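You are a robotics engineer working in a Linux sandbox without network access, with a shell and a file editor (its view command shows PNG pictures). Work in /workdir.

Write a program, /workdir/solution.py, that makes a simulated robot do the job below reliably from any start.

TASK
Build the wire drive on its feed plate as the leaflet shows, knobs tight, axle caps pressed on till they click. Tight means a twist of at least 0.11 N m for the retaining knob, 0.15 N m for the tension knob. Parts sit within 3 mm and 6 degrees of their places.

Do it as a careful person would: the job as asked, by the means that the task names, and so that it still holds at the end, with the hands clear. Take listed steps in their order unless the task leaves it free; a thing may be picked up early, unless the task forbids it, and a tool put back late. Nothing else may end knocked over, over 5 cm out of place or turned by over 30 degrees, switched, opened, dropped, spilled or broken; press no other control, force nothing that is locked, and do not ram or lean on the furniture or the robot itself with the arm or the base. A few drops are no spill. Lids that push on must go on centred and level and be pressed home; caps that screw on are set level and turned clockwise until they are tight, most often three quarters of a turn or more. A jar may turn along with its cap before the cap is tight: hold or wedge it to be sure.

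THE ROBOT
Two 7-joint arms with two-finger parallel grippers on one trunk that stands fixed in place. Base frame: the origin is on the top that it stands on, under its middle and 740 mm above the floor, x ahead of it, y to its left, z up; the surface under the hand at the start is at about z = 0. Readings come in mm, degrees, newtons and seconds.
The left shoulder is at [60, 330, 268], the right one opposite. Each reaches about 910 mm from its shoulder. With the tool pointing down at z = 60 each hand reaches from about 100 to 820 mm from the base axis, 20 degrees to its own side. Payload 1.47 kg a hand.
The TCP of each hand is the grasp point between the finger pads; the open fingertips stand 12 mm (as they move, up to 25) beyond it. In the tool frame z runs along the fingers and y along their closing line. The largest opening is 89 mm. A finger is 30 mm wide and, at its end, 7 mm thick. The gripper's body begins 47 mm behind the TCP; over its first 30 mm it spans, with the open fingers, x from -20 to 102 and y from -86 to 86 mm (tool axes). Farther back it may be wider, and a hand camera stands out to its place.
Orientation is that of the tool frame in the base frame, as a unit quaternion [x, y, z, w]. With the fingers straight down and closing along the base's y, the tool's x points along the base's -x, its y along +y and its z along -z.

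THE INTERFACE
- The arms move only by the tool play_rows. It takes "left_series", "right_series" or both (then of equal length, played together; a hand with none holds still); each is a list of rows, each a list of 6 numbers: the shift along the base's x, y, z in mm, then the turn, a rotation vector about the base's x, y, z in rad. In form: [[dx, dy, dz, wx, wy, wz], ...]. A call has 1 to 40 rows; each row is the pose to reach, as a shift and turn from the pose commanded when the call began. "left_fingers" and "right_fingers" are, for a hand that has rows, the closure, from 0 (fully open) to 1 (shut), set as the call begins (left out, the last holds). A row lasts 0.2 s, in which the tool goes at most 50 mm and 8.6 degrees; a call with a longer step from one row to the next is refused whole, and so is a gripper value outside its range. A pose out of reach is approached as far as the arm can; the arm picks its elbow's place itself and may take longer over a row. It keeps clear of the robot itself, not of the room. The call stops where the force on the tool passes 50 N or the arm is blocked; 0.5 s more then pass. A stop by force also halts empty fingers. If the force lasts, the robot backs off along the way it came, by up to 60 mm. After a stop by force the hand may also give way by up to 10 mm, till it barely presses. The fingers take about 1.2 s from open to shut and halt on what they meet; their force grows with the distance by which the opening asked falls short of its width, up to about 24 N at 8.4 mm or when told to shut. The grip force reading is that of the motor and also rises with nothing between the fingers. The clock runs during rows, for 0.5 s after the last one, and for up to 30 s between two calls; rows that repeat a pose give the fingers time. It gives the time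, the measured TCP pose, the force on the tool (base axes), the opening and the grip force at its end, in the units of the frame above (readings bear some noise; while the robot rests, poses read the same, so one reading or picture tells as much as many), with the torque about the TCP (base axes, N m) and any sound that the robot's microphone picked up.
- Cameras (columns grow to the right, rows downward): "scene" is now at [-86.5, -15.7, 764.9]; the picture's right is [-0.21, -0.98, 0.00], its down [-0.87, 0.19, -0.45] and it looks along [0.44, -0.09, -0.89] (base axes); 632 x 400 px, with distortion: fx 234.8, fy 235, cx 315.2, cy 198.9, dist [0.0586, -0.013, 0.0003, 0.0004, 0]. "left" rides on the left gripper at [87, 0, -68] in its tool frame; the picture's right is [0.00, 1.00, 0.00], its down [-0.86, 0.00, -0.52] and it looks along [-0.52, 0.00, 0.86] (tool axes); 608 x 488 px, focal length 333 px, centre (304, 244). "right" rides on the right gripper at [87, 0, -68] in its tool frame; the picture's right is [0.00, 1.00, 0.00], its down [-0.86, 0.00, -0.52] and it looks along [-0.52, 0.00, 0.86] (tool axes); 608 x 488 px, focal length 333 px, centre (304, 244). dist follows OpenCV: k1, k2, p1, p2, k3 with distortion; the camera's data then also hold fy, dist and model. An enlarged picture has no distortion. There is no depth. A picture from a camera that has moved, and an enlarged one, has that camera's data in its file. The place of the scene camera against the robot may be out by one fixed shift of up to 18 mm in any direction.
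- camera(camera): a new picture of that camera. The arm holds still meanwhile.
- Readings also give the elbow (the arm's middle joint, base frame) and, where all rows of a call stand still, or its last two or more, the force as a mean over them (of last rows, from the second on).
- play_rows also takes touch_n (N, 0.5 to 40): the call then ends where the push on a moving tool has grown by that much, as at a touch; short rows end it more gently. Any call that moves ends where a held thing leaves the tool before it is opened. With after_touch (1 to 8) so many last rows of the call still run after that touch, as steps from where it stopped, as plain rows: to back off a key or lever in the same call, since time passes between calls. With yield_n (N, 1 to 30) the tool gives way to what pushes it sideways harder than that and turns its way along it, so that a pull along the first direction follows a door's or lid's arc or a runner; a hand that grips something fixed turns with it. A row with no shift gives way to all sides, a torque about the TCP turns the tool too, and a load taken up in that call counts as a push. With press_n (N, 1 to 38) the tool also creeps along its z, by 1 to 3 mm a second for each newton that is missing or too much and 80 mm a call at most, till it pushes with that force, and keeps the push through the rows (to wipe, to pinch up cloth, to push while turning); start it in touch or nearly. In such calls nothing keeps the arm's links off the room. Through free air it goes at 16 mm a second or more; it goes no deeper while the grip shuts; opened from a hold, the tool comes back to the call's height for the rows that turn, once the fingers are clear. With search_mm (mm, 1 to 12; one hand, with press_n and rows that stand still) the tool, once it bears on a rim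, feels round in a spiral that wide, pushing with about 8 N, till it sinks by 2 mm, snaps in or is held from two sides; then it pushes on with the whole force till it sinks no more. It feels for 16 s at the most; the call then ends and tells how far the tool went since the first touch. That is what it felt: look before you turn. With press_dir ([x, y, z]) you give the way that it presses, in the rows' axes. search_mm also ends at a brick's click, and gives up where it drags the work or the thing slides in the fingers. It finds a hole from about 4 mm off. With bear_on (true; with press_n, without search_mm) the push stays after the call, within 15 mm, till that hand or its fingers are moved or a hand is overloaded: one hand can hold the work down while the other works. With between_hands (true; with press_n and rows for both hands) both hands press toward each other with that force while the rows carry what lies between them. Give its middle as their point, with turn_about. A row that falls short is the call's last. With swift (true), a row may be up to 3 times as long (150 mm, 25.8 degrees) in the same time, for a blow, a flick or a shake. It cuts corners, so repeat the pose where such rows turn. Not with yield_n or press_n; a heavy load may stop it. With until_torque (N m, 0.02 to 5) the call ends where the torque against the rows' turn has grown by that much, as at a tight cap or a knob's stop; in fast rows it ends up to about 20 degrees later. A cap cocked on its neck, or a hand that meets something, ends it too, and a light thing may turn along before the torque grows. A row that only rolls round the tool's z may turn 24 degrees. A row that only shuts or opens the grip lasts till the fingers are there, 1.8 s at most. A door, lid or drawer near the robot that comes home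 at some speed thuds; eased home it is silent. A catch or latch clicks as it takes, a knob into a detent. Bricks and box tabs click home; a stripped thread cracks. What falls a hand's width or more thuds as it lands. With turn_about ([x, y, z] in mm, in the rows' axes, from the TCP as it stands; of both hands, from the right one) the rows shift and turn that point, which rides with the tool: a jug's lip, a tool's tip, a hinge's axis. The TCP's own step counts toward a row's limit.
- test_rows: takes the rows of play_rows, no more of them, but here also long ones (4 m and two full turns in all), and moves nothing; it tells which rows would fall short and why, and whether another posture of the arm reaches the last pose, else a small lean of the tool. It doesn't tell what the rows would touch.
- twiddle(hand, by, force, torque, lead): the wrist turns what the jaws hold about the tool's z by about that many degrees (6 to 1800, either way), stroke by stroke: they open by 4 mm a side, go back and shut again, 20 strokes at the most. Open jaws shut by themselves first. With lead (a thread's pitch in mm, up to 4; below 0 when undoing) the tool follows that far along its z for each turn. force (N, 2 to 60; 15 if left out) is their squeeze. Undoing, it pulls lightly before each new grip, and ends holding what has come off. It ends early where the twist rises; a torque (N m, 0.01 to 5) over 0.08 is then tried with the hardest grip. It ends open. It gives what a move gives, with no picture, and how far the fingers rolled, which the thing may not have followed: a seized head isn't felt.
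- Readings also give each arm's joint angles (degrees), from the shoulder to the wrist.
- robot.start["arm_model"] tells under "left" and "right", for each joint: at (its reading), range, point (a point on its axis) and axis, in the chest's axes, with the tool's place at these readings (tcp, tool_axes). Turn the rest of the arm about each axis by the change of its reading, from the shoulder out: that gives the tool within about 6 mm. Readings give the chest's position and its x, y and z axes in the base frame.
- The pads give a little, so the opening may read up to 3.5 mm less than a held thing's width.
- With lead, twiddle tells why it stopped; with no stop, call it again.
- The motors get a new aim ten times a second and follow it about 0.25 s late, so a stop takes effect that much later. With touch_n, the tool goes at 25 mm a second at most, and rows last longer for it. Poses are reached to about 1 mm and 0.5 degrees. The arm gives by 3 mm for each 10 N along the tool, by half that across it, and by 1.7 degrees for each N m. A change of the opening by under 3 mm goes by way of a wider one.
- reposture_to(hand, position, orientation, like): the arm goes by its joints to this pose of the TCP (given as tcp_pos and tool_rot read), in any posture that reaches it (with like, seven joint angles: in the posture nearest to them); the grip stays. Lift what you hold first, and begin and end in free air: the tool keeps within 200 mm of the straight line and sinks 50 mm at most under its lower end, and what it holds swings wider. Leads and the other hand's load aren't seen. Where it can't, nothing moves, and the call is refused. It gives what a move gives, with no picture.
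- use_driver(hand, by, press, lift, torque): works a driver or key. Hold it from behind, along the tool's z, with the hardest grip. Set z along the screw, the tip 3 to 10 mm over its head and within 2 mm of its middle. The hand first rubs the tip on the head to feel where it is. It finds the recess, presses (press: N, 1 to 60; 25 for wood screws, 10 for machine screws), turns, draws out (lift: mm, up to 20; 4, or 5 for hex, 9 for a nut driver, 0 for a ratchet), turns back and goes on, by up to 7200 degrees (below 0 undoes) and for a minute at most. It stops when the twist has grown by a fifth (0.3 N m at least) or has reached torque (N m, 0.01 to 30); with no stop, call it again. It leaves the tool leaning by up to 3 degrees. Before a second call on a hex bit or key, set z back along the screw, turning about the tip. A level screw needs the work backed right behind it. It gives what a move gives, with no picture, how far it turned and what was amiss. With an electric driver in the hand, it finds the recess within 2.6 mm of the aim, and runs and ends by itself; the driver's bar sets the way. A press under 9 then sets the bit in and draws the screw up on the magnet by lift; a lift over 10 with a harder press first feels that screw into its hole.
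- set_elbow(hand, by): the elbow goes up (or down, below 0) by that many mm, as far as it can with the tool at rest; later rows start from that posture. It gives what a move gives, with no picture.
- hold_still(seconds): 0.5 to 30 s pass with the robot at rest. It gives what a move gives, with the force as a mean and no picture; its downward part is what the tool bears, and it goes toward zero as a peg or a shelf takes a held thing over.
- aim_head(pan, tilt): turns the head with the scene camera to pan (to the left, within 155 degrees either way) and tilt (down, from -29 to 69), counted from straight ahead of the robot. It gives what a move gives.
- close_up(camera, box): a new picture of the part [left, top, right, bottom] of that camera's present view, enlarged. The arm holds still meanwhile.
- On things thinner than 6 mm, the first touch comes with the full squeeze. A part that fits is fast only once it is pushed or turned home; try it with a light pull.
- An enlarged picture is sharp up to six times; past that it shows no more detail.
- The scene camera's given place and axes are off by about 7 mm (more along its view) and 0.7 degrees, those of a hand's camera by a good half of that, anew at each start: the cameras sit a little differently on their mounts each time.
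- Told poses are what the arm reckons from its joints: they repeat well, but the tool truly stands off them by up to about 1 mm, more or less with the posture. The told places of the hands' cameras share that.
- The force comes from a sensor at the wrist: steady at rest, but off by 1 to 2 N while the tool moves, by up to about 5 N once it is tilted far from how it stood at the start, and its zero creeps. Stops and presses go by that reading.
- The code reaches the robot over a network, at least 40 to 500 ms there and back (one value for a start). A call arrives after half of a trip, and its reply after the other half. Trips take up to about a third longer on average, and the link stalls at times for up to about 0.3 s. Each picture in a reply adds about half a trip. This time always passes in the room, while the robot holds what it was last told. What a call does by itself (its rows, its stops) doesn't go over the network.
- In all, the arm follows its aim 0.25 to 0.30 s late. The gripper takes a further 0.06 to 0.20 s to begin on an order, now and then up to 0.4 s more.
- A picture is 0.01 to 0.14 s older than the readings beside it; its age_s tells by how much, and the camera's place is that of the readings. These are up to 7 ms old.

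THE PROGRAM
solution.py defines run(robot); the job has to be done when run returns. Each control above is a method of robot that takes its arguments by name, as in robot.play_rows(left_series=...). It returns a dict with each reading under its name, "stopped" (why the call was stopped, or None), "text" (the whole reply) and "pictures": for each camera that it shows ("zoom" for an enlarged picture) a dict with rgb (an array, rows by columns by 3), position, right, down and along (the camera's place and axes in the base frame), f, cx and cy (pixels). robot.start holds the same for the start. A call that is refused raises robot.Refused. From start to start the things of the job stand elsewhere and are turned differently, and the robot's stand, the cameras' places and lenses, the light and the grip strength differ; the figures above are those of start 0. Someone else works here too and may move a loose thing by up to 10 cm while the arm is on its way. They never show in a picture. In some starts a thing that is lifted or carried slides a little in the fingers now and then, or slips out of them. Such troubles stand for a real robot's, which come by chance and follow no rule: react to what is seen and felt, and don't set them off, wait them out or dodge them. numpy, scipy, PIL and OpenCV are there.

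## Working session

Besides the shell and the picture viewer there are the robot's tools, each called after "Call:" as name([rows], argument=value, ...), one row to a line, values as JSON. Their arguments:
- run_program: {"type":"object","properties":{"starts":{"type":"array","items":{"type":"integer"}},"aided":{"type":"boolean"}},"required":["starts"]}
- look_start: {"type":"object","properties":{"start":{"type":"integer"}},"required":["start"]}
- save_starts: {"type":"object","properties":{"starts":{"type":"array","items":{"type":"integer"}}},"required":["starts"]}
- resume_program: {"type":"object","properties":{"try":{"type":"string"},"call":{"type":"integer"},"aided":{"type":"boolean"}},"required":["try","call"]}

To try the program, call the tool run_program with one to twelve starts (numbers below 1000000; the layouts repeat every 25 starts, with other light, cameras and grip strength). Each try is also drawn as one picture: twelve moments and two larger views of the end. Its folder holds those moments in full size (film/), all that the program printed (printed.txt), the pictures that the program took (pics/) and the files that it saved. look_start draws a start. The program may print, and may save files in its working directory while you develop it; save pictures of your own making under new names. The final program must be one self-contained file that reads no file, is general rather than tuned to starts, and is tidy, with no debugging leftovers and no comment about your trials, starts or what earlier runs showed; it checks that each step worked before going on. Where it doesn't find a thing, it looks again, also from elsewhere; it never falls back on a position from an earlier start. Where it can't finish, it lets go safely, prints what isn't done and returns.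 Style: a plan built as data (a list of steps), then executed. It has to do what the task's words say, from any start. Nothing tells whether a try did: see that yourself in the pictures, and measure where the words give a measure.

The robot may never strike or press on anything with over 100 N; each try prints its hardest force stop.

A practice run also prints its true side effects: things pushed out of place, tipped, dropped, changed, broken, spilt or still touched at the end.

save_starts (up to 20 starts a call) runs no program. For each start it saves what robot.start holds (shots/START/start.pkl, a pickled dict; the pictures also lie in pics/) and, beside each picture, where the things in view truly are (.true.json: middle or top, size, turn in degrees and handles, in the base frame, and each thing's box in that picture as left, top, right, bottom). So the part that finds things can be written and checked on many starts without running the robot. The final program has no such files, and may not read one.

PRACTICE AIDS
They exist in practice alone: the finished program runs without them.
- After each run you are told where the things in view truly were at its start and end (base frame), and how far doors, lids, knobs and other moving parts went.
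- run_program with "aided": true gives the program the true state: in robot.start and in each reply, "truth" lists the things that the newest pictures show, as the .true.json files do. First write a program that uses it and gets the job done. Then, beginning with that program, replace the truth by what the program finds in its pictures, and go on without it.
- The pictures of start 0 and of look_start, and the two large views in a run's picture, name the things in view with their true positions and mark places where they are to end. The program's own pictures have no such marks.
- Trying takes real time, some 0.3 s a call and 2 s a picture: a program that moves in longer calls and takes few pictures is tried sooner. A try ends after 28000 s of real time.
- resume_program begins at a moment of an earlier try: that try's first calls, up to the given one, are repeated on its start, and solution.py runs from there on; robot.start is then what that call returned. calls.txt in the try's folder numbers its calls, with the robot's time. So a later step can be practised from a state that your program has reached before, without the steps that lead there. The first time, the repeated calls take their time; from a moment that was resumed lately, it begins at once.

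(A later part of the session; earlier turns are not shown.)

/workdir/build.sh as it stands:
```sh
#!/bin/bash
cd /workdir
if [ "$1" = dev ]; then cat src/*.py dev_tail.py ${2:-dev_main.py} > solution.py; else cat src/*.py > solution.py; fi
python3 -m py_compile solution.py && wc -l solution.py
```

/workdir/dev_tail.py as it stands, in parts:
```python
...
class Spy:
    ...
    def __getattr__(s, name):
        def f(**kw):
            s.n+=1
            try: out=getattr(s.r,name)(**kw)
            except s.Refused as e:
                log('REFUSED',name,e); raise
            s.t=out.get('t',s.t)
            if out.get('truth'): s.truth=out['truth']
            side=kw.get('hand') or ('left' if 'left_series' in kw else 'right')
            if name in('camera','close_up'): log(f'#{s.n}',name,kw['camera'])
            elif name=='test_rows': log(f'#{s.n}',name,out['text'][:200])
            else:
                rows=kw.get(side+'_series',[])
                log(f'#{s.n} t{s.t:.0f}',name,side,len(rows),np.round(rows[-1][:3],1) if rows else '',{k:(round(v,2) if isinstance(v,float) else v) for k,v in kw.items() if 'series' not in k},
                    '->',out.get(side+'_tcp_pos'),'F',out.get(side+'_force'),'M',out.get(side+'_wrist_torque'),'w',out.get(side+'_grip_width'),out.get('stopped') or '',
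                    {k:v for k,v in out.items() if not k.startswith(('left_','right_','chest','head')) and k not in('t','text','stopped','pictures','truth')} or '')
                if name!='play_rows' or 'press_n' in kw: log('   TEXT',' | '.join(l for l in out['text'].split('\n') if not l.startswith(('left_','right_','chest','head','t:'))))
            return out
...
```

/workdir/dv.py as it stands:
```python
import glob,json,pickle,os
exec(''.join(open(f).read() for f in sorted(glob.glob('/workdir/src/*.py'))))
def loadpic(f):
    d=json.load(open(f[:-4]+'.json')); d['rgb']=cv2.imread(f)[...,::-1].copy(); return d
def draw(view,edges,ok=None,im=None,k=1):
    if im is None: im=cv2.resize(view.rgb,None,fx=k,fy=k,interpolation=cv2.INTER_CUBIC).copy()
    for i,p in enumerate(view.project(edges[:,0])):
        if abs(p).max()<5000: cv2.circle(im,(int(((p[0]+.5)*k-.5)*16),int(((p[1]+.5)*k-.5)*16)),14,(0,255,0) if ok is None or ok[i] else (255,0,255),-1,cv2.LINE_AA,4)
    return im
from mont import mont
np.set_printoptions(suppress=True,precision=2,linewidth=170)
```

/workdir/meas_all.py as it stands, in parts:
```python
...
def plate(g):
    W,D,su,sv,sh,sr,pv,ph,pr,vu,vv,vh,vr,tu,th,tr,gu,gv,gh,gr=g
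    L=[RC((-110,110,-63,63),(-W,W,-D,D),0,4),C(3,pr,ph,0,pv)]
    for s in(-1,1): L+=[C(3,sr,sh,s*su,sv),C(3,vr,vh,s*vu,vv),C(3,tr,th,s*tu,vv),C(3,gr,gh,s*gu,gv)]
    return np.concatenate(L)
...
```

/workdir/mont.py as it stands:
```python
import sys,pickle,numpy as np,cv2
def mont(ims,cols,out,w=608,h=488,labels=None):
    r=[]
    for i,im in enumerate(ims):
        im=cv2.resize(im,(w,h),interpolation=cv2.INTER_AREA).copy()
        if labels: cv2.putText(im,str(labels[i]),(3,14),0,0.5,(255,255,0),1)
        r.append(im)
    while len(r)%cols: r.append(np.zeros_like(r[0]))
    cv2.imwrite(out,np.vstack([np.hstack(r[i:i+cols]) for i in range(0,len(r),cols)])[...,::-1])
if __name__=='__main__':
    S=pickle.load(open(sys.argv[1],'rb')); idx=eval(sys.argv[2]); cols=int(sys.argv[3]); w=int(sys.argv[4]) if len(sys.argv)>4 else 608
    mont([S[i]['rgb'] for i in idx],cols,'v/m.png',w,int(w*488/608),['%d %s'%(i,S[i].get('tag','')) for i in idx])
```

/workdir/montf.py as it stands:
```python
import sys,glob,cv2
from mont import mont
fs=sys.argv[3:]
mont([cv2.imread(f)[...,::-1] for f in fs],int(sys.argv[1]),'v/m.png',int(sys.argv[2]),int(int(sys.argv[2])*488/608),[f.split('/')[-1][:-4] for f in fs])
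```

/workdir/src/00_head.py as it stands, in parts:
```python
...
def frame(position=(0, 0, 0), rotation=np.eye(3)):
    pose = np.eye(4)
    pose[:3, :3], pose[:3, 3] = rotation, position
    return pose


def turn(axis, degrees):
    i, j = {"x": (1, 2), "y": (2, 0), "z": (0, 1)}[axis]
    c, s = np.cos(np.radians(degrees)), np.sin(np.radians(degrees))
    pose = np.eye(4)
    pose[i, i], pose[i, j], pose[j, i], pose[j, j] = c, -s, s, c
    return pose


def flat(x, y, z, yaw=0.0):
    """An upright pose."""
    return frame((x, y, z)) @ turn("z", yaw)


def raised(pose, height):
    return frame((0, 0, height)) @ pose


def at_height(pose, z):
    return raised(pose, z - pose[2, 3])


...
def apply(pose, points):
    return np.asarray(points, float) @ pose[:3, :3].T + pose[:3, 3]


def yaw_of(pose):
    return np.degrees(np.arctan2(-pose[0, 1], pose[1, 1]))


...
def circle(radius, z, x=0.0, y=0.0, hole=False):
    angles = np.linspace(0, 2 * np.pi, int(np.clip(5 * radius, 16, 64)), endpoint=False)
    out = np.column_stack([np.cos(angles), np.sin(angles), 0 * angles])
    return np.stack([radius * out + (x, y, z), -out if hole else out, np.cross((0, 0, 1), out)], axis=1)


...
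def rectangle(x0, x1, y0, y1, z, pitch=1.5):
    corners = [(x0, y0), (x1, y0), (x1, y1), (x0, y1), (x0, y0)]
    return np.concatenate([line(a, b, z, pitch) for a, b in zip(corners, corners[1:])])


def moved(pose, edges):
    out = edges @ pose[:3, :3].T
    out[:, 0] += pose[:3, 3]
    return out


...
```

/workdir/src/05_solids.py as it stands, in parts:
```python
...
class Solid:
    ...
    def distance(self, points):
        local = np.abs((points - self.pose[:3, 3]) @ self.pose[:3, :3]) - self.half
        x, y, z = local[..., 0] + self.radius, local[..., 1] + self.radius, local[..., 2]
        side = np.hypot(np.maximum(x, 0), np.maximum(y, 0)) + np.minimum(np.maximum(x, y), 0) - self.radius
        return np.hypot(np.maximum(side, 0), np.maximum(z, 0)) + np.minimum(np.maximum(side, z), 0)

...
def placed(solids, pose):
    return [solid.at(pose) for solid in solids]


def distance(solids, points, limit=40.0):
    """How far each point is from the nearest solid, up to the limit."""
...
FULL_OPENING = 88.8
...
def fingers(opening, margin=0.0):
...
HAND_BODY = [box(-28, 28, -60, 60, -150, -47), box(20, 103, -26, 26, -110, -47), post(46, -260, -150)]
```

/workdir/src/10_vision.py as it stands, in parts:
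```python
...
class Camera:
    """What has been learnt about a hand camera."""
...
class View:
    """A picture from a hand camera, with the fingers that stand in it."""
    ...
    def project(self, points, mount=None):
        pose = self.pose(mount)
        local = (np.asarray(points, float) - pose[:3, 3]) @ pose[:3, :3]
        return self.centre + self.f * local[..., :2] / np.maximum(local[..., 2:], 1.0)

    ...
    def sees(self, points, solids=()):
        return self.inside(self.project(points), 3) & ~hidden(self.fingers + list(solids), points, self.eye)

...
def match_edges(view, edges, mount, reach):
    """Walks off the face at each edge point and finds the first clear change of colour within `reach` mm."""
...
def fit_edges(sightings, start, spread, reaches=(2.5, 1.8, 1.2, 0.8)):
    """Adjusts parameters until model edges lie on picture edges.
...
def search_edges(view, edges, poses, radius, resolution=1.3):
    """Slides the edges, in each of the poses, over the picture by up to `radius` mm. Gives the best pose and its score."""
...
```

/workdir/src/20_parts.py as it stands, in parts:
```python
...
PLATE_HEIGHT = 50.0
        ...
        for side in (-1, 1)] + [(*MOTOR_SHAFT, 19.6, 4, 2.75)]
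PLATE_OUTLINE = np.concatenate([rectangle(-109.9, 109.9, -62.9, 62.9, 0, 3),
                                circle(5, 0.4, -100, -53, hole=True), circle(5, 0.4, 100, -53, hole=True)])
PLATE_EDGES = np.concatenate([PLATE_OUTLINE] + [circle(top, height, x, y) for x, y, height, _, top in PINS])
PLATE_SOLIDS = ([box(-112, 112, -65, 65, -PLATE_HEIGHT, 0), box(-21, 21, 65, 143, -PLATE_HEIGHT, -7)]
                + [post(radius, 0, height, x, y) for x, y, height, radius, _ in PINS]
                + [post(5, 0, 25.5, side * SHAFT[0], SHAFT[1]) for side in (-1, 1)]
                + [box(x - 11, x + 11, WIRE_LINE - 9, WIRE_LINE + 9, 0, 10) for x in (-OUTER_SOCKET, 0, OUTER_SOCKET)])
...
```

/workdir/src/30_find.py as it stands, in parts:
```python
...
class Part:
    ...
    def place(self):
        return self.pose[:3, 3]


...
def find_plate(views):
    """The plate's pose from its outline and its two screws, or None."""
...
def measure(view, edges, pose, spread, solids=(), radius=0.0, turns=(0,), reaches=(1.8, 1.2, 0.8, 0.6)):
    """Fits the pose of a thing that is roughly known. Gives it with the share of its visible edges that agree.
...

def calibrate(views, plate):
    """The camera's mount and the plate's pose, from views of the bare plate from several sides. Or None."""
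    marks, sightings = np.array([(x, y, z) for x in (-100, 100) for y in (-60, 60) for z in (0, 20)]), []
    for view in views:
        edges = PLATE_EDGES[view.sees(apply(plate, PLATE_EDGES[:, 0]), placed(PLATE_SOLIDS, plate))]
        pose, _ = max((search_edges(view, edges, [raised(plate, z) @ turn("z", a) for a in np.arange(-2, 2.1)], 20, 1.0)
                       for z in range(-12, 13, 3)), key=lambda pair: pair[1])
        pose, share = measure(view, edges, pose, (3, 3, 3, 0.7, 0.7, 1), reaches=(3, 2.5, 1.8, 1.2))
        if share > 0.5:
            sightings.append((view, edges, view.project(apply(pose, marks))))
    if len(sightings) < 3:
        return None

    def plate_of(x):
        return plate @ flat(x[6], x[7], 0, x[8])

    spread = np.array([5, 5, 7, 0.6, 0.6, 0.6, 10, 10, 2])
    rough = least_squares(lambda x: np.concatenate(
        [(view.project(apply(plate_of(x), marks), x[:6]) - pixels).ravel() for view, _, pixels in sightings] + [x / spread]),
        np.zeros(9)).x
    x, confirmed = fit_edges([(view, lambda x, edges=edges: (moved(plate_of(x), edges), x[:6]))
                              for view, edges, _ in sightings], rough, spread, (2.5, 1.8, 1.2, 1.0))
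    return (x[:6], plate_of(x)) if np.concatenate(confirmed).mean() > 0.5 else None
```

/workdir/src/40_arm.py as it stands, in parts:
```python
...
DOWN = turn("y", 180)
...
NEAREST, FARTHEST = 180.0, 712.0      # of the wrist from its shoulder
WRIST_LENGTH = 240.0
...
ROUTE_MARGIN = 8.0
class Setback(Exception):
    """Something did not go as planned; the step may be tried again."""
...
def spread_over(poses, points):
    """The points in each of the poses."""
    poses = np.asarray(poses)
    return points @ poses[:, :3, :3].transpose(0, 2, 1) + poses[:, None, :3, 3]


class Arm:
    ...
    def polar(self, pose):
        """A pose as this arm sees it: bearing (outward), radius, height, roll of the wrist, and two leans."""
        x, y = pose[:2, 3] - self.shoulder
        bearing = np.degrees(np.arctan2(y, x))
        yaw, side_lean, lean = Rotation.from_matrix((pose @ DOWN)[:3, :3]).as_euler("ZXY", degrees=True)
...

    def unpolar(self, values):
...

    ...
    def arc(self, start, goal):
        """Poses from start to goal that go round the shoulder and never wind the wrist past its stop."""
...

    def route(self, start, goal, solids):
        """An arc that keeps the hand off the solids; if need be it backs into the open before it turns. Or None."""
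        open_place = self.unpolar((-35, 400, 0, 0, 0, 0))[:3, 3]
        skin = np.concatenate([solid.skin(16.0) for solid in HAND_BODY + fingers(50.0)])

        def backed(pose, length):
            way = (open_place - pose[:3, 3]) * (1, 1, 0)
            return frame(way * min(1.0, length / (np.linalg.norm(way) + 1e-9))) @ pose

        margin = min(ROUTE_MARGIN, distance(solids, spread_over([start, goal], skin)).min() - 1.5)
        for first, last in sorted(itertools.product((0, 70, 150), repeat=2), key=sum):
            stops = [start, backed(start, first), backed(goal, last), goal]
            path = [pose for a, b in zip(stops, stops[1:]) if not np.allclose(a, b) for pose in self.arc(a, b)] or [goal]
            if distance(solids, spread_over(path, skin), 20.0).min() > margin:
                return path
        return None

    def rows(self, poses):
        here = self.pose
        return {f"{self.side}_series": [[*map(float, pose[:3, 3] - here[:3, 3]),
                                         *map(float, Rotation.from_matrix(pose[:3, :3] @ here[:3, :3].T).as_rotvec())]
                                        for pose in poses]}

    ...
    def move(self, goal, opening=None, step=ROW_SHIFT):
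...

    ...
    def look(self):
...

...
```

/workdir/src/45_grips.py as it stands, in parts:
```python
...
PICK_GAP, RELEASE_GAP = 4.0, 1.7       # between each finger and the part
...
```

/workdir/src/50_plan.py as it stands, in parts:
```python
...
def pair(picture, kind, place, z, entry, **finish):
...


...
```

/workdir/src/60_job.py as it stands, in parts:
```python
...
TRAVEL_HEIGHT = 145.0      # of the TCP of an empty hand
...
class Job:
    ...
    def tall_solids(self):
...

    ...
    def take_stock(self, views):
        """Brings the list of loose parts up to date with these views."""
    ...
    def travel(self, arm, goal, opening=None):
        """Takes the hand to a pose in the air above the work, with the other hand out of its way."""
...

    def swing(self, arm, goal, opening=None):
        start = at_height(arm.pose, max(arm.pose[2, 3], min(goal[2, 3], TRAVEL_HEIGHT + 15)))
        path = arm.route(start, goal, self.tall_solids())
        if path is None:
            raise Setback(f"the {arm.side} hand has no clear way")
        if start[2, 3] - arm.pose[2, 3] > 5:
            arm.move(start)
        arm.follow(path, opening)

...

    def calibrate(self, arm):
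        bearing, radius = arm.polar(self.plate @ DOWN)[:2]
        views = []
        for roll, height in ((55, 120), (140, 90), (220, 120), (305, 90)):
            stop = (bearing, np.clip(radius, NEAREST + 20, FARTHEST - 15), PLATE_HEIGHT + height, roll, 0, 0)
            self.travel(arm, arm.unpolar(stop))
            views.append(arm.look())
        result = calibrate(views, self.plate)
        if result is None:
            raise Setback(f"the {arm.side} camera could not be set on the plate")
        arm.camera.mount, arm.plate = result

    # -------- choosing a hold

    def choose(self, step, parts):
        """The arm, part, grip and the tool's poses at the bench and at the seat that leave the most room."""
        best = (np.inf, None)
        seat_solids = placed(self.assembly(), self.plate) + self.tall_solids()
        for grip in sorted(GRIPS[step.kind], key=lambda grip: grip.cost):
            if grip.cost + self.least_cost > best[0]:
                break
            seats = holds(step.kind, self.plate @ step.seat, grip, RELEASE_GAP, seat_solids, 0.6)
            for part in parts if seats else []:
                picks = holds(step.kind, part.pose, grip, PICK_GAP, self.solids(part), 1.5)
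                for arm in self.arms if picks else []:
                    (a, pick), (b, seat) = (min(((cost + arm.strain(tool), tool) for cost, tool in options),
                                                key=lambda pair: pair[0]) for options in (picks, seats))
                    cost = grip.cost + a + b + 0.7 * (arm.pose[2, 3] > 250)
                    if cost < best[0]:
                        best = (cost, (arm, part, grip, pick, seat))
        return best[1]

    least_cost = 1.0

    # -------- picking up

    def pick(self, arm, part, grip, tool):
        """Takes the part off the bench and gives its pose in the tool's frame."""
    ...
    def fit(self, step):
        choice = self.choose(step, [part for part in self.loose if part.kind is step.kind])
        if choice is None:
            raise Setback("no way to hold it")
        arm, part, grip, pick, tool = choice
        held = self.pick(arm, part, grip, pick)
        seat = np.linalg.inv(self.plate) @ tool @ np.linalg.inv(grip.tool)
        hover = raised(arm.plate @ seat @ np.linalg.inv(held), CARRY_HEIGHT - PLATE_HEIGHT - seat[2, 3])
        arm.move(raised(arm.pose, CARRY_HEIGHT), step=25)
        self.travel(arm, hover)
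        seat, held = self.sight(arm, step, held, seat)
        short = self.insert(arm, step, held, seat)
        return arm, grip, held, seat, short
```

View /workdir/v/m.png

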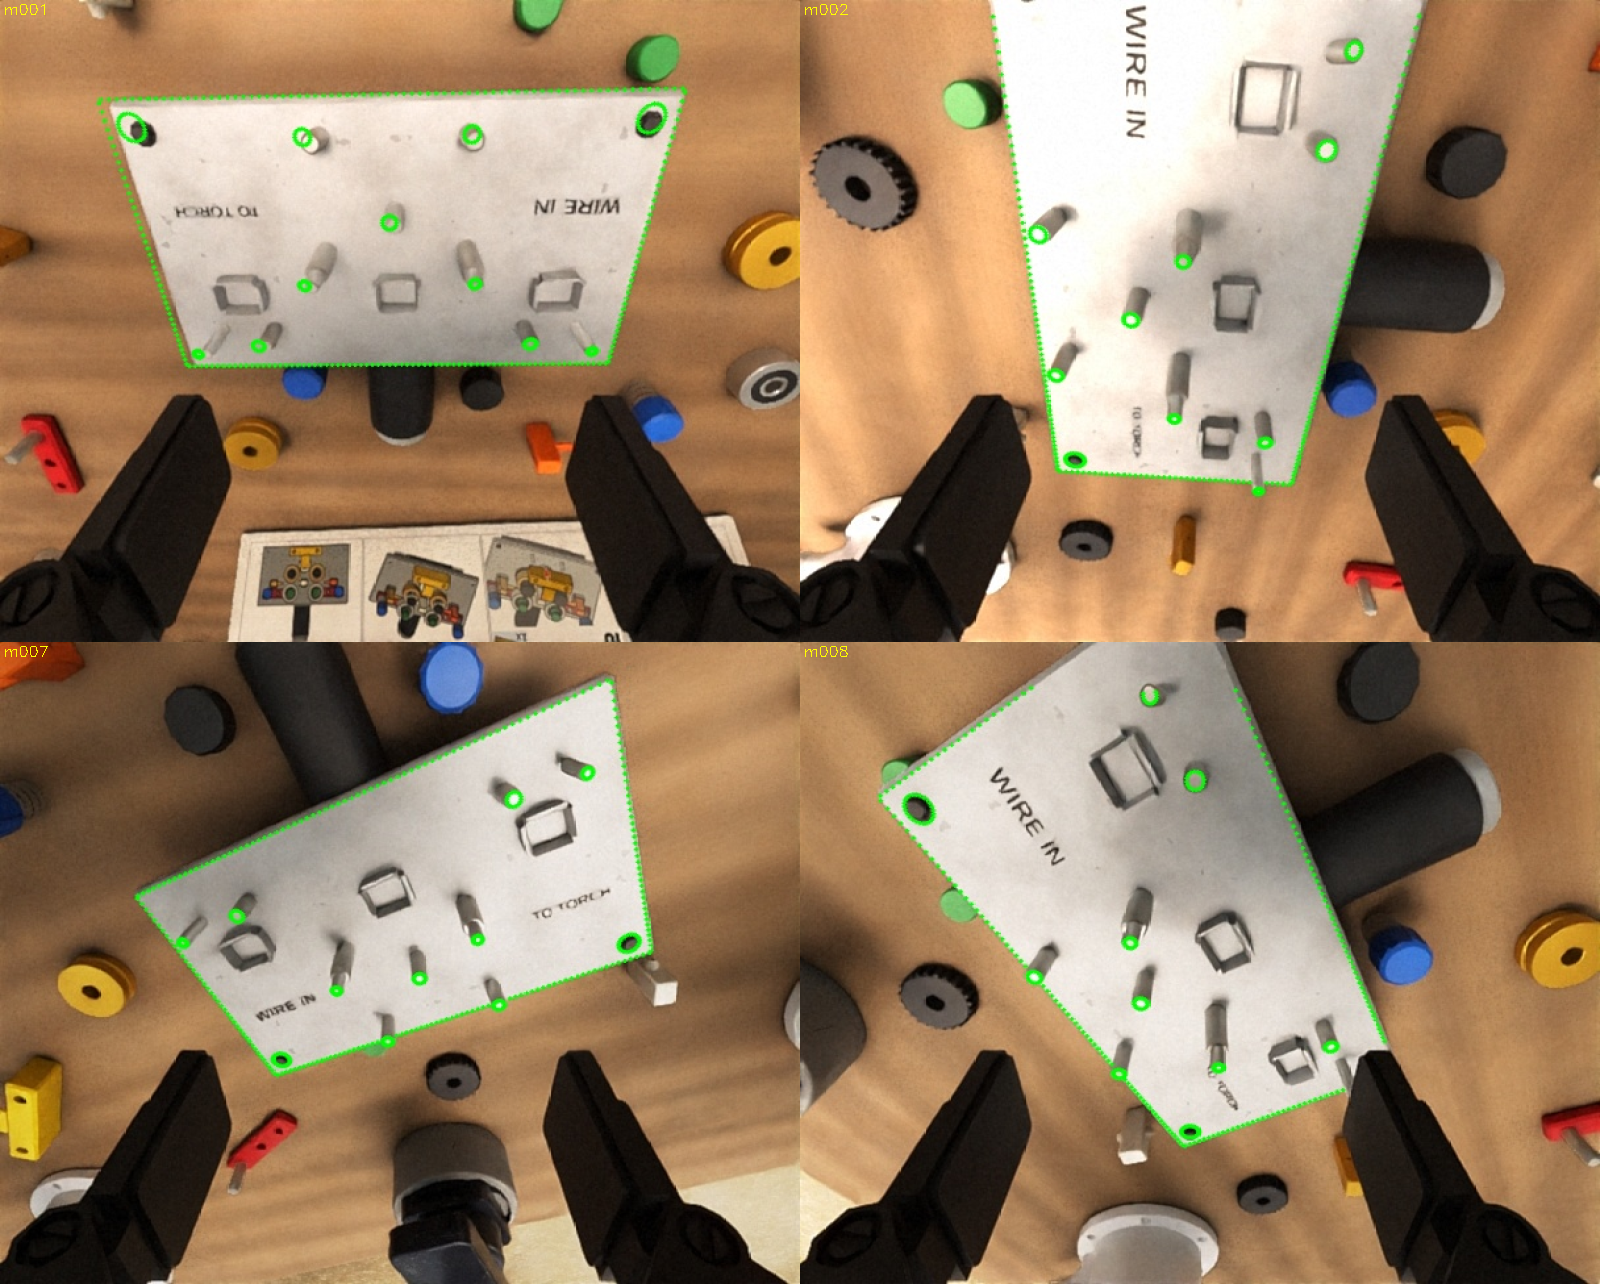

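```bash
cd /workdir && python3 - <<'EOF'
s=open('src/30_find.py').read()
old=s[s.index('def calibrate(views, plate):'):]
new='''def calibrate(views, plate):
    """The camera's mount and the plate's pose, from views of the bare plate from several sides. Or None."""
    marks, sightings = np.array([(x, y, z) for x in (-100, 100) for y in (-60, 60) for z in (0, 20)]), []
    for view in views:
        solids = placed(PLATE_SOLIDS, plate)
        edges = PLATE_EDGES[view.sees(apply(plate, PLATE_EDGES[:, 0]), solids)]
        pose, _ = max((search_edges(view, edges, [raised(plate, z) @ turn("z", a) for a in np.arange(-2, 2.1)], 20, 1.0)
                       for z in range(-12, 13, 4)), key=lambda pair: pair[1])
        for model, reaches in ((PLATE_RIM, (7, 6, 5, 4, 3)), (PLATE_EDGES, (2.5, 1.8, 1.2))):
            pose, share = measure(view, model, pose, (4, 4, 4, 0.7, 0.7, 1), placed(PLATE_SOLIDS, pose), reaches=reaches)
        if share > 0.55:
            edges = PLATE_EDGES[view.sees(apply(pose, PLATE_EDGES[:, 0]), placed(PLATE_SOLIDS, pose))]
            sightings.append((view, edges, view.project(apply(pose, marks))))
    if len(sightings) < 3:
        return None

    def plate_of(x):
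        return plate @ flat(x[6], x[7], 0, x[8])

    spread = np.array([5, 5, 7, 0.6, 0.6, 0.6, 10, 10, 2])
    rough = least_squares(lambda x: np.concatenate(
        [(view.project(apply(plate_of(x), marks), x[:6]) - pixels).ravel() for view, _, pixels in sightings] + [x / spread]),
        np.zeros(9), loss="soft_l1").x
    x, confirmed = fit_edges([(view, lambda x, edges=edges: (moved(plate_of(x), edges), x[:6]))
                              for view, edges, _ in sightings], rough, spread, (3, 2.5, 1.8, 1.2, 1.0))
    return (x[:6], plate_of(x)) if np.concatenate(confirmed).mean() > 0.55 else None
'''
open('src/30_find.py','w').write(s.replace(old,new))
s=open('src/20_parts.py').read()
s=s.replace('''PLATE_OUTLINE = np.concatenate([rectangle(-109.9, 109.9, -62.9, 62.9, 0, 3),
                                circle(5, 0.4, -100, -53, hole=True), circle(5, 0.4, 100, -53, hole=True)])''','''PLATE_RIM = rectangle(-109.9, 109.9, -62.9, 62.9, 0, 3)
PLATE_OUTLINE = np.concatenate([PLATE_RIM] + [circle(5, 0.4, x, -53, hole=True) for x in (-100, 100)])''')
open('src/20_parts.py','w').write(s)
EOF
cat > t_cal.py <<'EOF'
import sys,time
from dv import *
import dv
def ptxt(p): return '%s yaw %.2f'%(p[:3,3].round(2),yaw_of(p))
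ims=[]
for d in sys.argv[1:]:
    cams={'left':Camera(),'right':Camera()}
    fs=[f for f in sorted(glob.glob(d+'/pics/*t.png')) if '/000' not in f]
    V=[View(loadpic(f),cams[f[:-4].split('_')[-1]]) for f in fs[:16]]
    t=time.time(); plate=find_plate(V[:8]); print(d,ptxt(plate),time.time()-t)
    for views in (V[8:12],V[12:16]):
        t=time.time(); m,p=calibrate(views,plate); views[0].camera.mount=m
        print(' ',m,ptxt(p),'t %.1f'%(time.time()-t))
        for v in views:
            q,sh=measure(v,PLATE_EDGES,p,(1,1,1,0,0,.3),placed(PLATE_SOLIDS,p))
            e=moved(p,PLATE_EDGES); e=e[v.sees(e[:,0],placed(PLATE_SOLIDS,p))]
            px,n,sc,fo=match_edges(v,e,None,1.2); r=((px-v.project(e[:,0]))*n).sum(1)/sc
            print('    ',(q-p)[:3,3],'%.2f share %.2f'%(yaw_of(q)-yaw_of(p),sh),'rim res',np.percentile(r[fo&(e[:,0,2]<50.1)],[10,50,90]),'pins',np.percentile(r[fo&(e[:,0,2]>55)],[10,50,90]))
            ims.append(draw(v,e,fo&(abs(r)<.45),k=2))
mont(ims[:4] if len(sys.argv)>2 else [ims[i] for i in(0,1,6,7)],2,'v/m.png',900,722)
EOF
python3 t_cal.py runs/011_start0
```

```text
runs/011_start0 [255.61 -57.64  50.  ] yaw -90.00 1.1867945194244385
  [ 1.24  2.89  2.04 -0.19 -0.48 -0.49] [251.31 -59.7   50.  ] yaw -89.24 t 0.5
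     [ 0.01 -0.3   0.28] -0.01 share 0.86 rim res [-0.25  0.06  0.62] pins [-0.79 -0.22  0.16]
     [-0.2   0.08 -0.1 ] -0.02 share 0.69 rim res [-0.48  0.42  1.15] pins [-0.44 -0.03  0.2 ]
     [ 0.08 -0.11 -0.01] -0.03 share 0.97 rim res [-0.16  0.02  0.18] pins [-0.24  0.13  0.49]
     [-0.1   0.22  0.06] 0.02 share 0.91 rim res [-0.18  0.1   0.57] pins [-0.56 -0.02  0.54]
  [ 3.16 -0.63 -7.45  0.36  0.08  0.02] [250.75 -59.55  50.  ] yaw -89.94 t 0.5
     [-0.08  0.15  0.31] 0.05 share 0.85 rim res [-0.15  0.13  0.65] pins [-0.77 -0.18  0.06]
     [ 0.02  0.01 -0.14] -0.04 share 0.78 rim res [-0.55  0.06  0.61] pins [-0.56 -0.09  0.17]
     [0.05 0.02 0.09] 0.01 share 0.90 rim res [-0.05  0.07  0.49] pins [-0.46 -0.01  0.38]
     [-0.17 -0.1  -0.34] -0.02 share 0.95 rim res [-0.59 -0.07  0.13] pins [-0.28  0.    0.31]
```

```bash
cd /workdir && python3 - <<'EOF'
s=open('src/60_job.py').read()
old=s[s.index('    def calibrate(self, arm):'):s.index('    # -------- choosing a hold')]
new='''    def calibrate(self, arm):
        bearing = arm.polar(self.plate @ DOWN)[0]
        views = []
        for roll, aside in ((55, 70), (140, -15), (220, 70), (305, -15)):
            pose = at_height(arm.unpolar((bearing, 0, 0, roll, 0, 0)), PLATE_HEIGHT + 115)
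            pose[:2, 3] = self.plate[:2, 3] + aside * pose[:2, 0]
            self.travel(arm, arm.within_reach(pose))
            views.append(arm.look())
        result = calibrate(views, self.plate)
        if result is None:
            raise Setback(f"the {arm.side} camera could not be set on the plate")
        arm.camera.mount, arm.plate = result

    def lookouts(self, arm, place):
        """Poses from which a hand camera sees the bench round this place, starting with the given arm's."""
        for arm in sorted(self.arms, key=lambda other: other is not arm):
            bearing, radius = arm.polar(frame(place) @ DOWN)[:2]
            for roll in sorted((60, 180, 300), key=lambda roll: abs(roll - arm.polar(arm.pose)[3])):
                pose = arm.within_reach(arm.unpolar((bearing, radius, 230, roll, 0, 15)))
                for length in (0, 70, 140):
                    if arm.gap([arm.backed(pose, length)], self.tall_solids(), FULL_OPENING) > 15:
                        if np.linalg.norm(arm.backed(pose, length)[:2, 3] - place[:2]) < 170:
                            yield arm, arm.backed(pose, length)
                        break

    def missing(self, kind):
        return kind.count - sum(thing.kind is kind for thing in self.loose + self.done)

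    def look_for(self, kind, arm, place):
        for arm, pose in self.lookouts(arm, place):
            self.travel(arm, pose, FULL_OPENING)
            self.take_stock([arm.look()])
            if self.missing(kind) <= 0:
                return

'''
s=s.replace(old,new)
open('src/60_job.py','w').write(s)
s=open('src/40_arm.py').read()
old=s[s.index('    def route(self'):s.index('    def rows(self')]
new='''    def within_reach(self, pose):
        values = self.polar(pose)
        radius = np.linalg.norm(pose[:2, 3] - WRIST_LENGTH * pose[:2, 2] - self.shoulder)
        values[1] += np.clip(radius, NEAREST + 20, FARTHEST - 25) - radius
        return self.unpolar(values)

    def backed(self, pose, length):
        """The pose shifted towards the open space in front of the robot."""
        way = (self.unpolar((-35, 400, 0, 0, 0, 0)) - pose)[:3, 3] * (1, 1, 0)
        return frame(way * min(1.0, length / (np.linalg.norm(way) + 1e-9))) @ pose

    @staticmethod
    def gap(poses, solids, opening):
        skin = np.concatenate([solid.skin(16.0) for solid in HAND_BODY + fingers(opening)])
        return distance(solids, spread_over(poses, skin), 25.0).min()

    def route(self, start, goal, solids, opening):
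        """An arc that keeps the hand off the solids; if need be it backs into the open before it turns. Or None."""
        margin = min(ROUTE_MARGIN, self.gap([start, goal], solids, opening) - 1.5)
        for first, last in sorted(itertools.product((0, 70, 150), repeat=2), key=sum):
            stops = [start, self.backed(start, first), self.backed(goal, last), goal]
            path = [pose for a, b in zip(stops, stops[1:]) if not np.allclose(a, b) for pose in self.arc(a, b)] or [goal]
            if self.gap(path, solids, opening) > margin:
                return path
        return None

'''
open('src/40_arm.py','w').write(s.replace(old,new))
s=open('src/60_job.py').read()
s=s.replace("path = arm.route(start, goal, self.tall_solids())","path = arm.route(start, goal, self.tall_solids(), max(arm.opening, opening or 0))")
s=s.replace("""        held = self.pick(arm, part, grip, pick)
""","""        try:
            held = self.pick(arm, part, grip, pick)
        except Setback as setback:
            print(setback)
            arm.move(at_height(arm.pose, TRAVEL_HEIGHT), grip.width + 2 * PICK_GAP)
            self.loose.remove(part)
            self.look_for(step.kind, arm, part.place)
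            return self.fit(step)
""")
open('src/60_job.py','w').write(s)
s=open('dev_tail.py').read()
s=s.replace("""{k:v for k,v in out.items() if not k.startswith(('left_','right_','chest','head'))""","""{k:v for k,v in out.items() if not k.startswith(('left','right','chest','head'))""").replace("l.startswith(('left_','right_','chest','head','t:'))","l.startswith(('left_','right_','chest','head','t:','left joints','right joints'))")
open('dev_tail.py','w').write(s)
EOF
./build.sh dev
```

```text
1244 solution.py
```

Call:
run_program(starts=[0], aided=true)

```text
start 0: the program ran to its end; ended at 126 s after 54 calls; force stops 0; side effects: none; picture: runs/012_start0/film.png
truly, at the start (base frame, mm): pressure lever middle [90.0, 137.0, 17.0], turned -64.0 degrees; carrier gear middle [98.0, -37.0, 5.0], turned 75.0 degrees; grooved drive roller middle [269.0, 145.0, 8.0], turned -28.0 degrees; smooth pressure roller middle [359.0, 179.0, 8.0], turned -103.0 degrees; pressure lever middle [435.0, -332.0, 17.0], turned -6.0 degrees; carrier gear middle [184.0, -305.0, 5.0], turned -115.0 degrees; grooved drive roller middle [419.0, -171.0, 8.0], turned -89.0 degrees; smooth pressure roller middle [588.0, -397.0, 8.0], turned -11.0 degrees; motor pinion middle [449.0, 105.0, 13.0], turned 2.0 degrees; inlet guide middle [412.0, 47.0, 18.0], turned 92.0 degrees; centre guide middle [145.0, -180.0, 18.0], turned 169.0 degrees; outlet guide middle [257.0, -288.0, 18.0], turned 66.0 degrees; gear guard middle [210.0, 273.0, 15.0], turned -45.0 degrees; retaining knob middle [367.0, -6.0, 8.0], turned 121.0 degrees; tension knob middle [373.0, 102.0, 20.0], turned 108.0 degrees; axle cap middle [177.0, 55.0, 7.0], turned 20.0 degrees
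truly, at the end (base frame, mm): pressure lever middle [90.0, 137.0, 17.0], turned -64.0 degrees; carrier gear middle [98.0, -37.0, 5.0], turned 75.0 degrees; grooved drive roller middle [269.0, 145.0, 8.0], turned -28.0 degrees; smooth pressure roller middle [359.0, 179.0, 8.0], turned -103.0 degrees; pressure lever middle [292.0, -3.0, 78.0], turned 91.0 degrees; carrier gear middle [184.0, -305.0, 5.0], turned -115.0 degrees; grooved drive roller middle [419.0, -171.0, 8.0], turned -89.0 degrees; smooth pressure roller middle [588.0, -397.0, 8.0], turned -11.0 degrees; inlet guide middle [412.0, 47.0, 18.0], turned 92.0 degrees; centre guide middle [145.0, -180.0, 18.0], turned 169.0 degrees; outlet guide middle [257.0, -288.0, 18.0], turned 66.0 degrees; gear guard middle [210.0, 273.0, 15.0], turned -45.0 degrees; retaining knob middle [367.0, -6.0, 8.0], turned 121.0 degrees; tension knob middle [373.0, 102.0, 20.0], turned 108.0 degrees; axle cap middle [177.0, 55.0, 7.0], turned 20.0 degrees; retaining knob middle [309.0, -417.0, 8.0], turned 111.0 degrees
step 2: pressure lever on the wire-in side right 20.0 [-0.2  0.2 -0.4]
```

```bash
cd /workdir; cut -c1-230 runs/012_start0/log.txt | grep -v calibrate | tail -30; ls runs/012_start0/m*.jpg | tail -6
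```

```text
left [ 3.59 -0.77 -7.53  0.28 -0.05  0.11] [250.61 -59.71  50.  ] yaw -90.09 tilt [0. 0.]
right [ 2.7   2.54  2.23 -0.31 -0.92  0.25] [251.43 -59.55  50.  ] yaw -90.17 tilt [0. 0.]
[('pressure roller', [359.5, 178.9], np.float64(1.03)), ('pressure roller', [588.0, -396.3], np.float64(1.03)), ('drive roller', [418.5, -170.9], np.float64(0.98)), ('drive roller', [269.2, 145.8], np.float64(0.97)), ('tension kno
== state 0 call 36
===== step 2: pressure lever on the wire-in side 125
#37 t98 play_rows left 24 [-28.1 745.5 144.5] {} -> [220.1, 674.5, 309.2] F [0.4, 0.0, 0.0] M [-0.01, 0.07, 0.02] w 88.8  
#38 t102 play_rows right 11 [ 192.6  344.1 -164.7] {'right_fingers': 0.68} -> [413.9, -331.2, 145.6] F [-0.1, -0.1, -0.1] M [0.02, -0.03, 0.0] w 28.1  
#39 camera right
   measure 17 pick d [ 0.31 -0.75  0.  ] dyaw -0.80 tilt [0. 0.] share 0.79 n 178
#40 t104 play_rows right 2 [  0.7   1.  -58.3] {} -> [414.5, -328.5, 86.2] F [-0.1, -0.1, -0.2] M [0.02, -0.03, 0.0] w 28.1  
#41 close_up right
   measure 18 pick d [-0.05  0.37 -0.  ] dyaw 0.05 tilt [ 0. -0.] share 0.96 n 178
#42 t106 play_rows right 3 [  0.   -1.3 -22.9] {} -> [414.2, -330.7, 64.3] F [-0.1, -0.1, -0.1] M [0.01, -0.02, -0.01] w 28.1  
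#43 t109 play_rows right 8 [  0.3   0.9 -37. ] {'touch_n': 5} -> [414.6, -329.5, 26.7] F [-0.3, -0.1, -0.2] M [0.01, -0.05, 0.0] w 28.1  
#44 t111 play_rows right 1 [0. 0. 0.] {'right_fingers': 1.0} -> [414.6, -329.6, 26.9] F [-0.3, 0.0, 0.2] M [0.0, -0.04, 0.0] w 20.0  
#45 close_up right
   measure 19 pick d [0.14 0.34 0.  ] dyaw 0.04 tilt [ 0. -0.] share 0.91 n 171
#46 t113 play_rows right 5 [  0.   0. 118.] {} -> [413.5, -329.7, 144.9] F [0.3, 0.1, -0.2] M [-0.01, 0.05, 0.0] w 20.0  
#47 t117 play_rows right 13 [-121.7  309.1   -0. ] {} -> [292.5, -20.4, 144.5] F [-0.1, -0.1, -0.6] M [0.0, -0.01, -0.02] w 20.0  
#48 close_up right
   measure 20 sight d [ 0.02  0.23 -0.11] dyaw -0.00 tilt [0. 0.] share 0.91 n 144
   measure 21 sight d [ 1.45  0.36 -0.33] dyaw -0.27 tilt [0.18 0.6 ] share 0.93 n 149
#49 t119 play_rows right 3 [ -1.1   0.2 -33.4] {} -> [291.8, -20.2, 111.6] F [0.3, -0.2, -0.2] M [0.02, 0.04, 0.01] w 20.0  
#50 t120 play_rows right 2 [-0.4 -0.  -7.5] {} -> [290.9, -20.4, 103.7] F [-0.1, 0.3, -0.5] M [-0.05, -0.03, 0.0] w 20.0  
#51 t121 play_rows right 1 [ 0.5  0.2 -3.1] {} -> [291.9, -20.2, 100.9] F [-0.1, 0.5, -0.2] M [-0.09, -0.03, -0.01] w 20.0  
#52 t123 play_rows right 9 [ -0.5  -0.  -25.6] {'touch_n': 8} -> [292.1, -19.4, 97.3] F [-0.2, 0.2, -0.4] M [-0.04, -0.04, -0.01] w 20.0 stopped in row 4 (right hand): the force on the tool changed by as much as was asked; the com
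short 20.022157264098055 held [23.47  0.04 27.74] yaw 0.22 tilt [0.84 0.01] grip [24.    0.   27.29] yaw 0.00 tilt [-0.  0.]
#53 t124 play_rows right 1 [0. 0. 0.] {'right_fingers': 0.74} -> [292.2, -19.4, 97.5] F [0.1, 0.1, -0.1] M [-0.01, 0.0, -0.01] w 23.3  
#54 t126 play_rows right 3 [ 0.   0.  57.5] {} -> [291.9, -19.9, 154.4] F [0.0, 0.1, 0.0] M [-0.02, 0.0, 0.0] w 23.3  
== state 1 call 54
runs/012_start0/m016.jpg
runs/012_start0/m017.jpg
runs/012_start0/m018.jpg
runs/012_start0/m019.jpg
runs/012_start0/m020.jpg
runs/012_start0/m021.jpg
```

```bash
cd /workdir && grep "#52" runs/012_start0/log.txt | cut -c150-; python3 montf.py 2 800 runs/012_start0/m0{18,19,20,21}.jpg
```

```text
ow 4 (right hand): the force on the tool changed by as much as was asked; the commanded pose now lies on the row's line, as far along as the tool got {'stopped in row 4 (right hand)': "the force on the tool changed by as much as was asked; the commanded pose now lies on the row's line, as far along as the tool got"}
```

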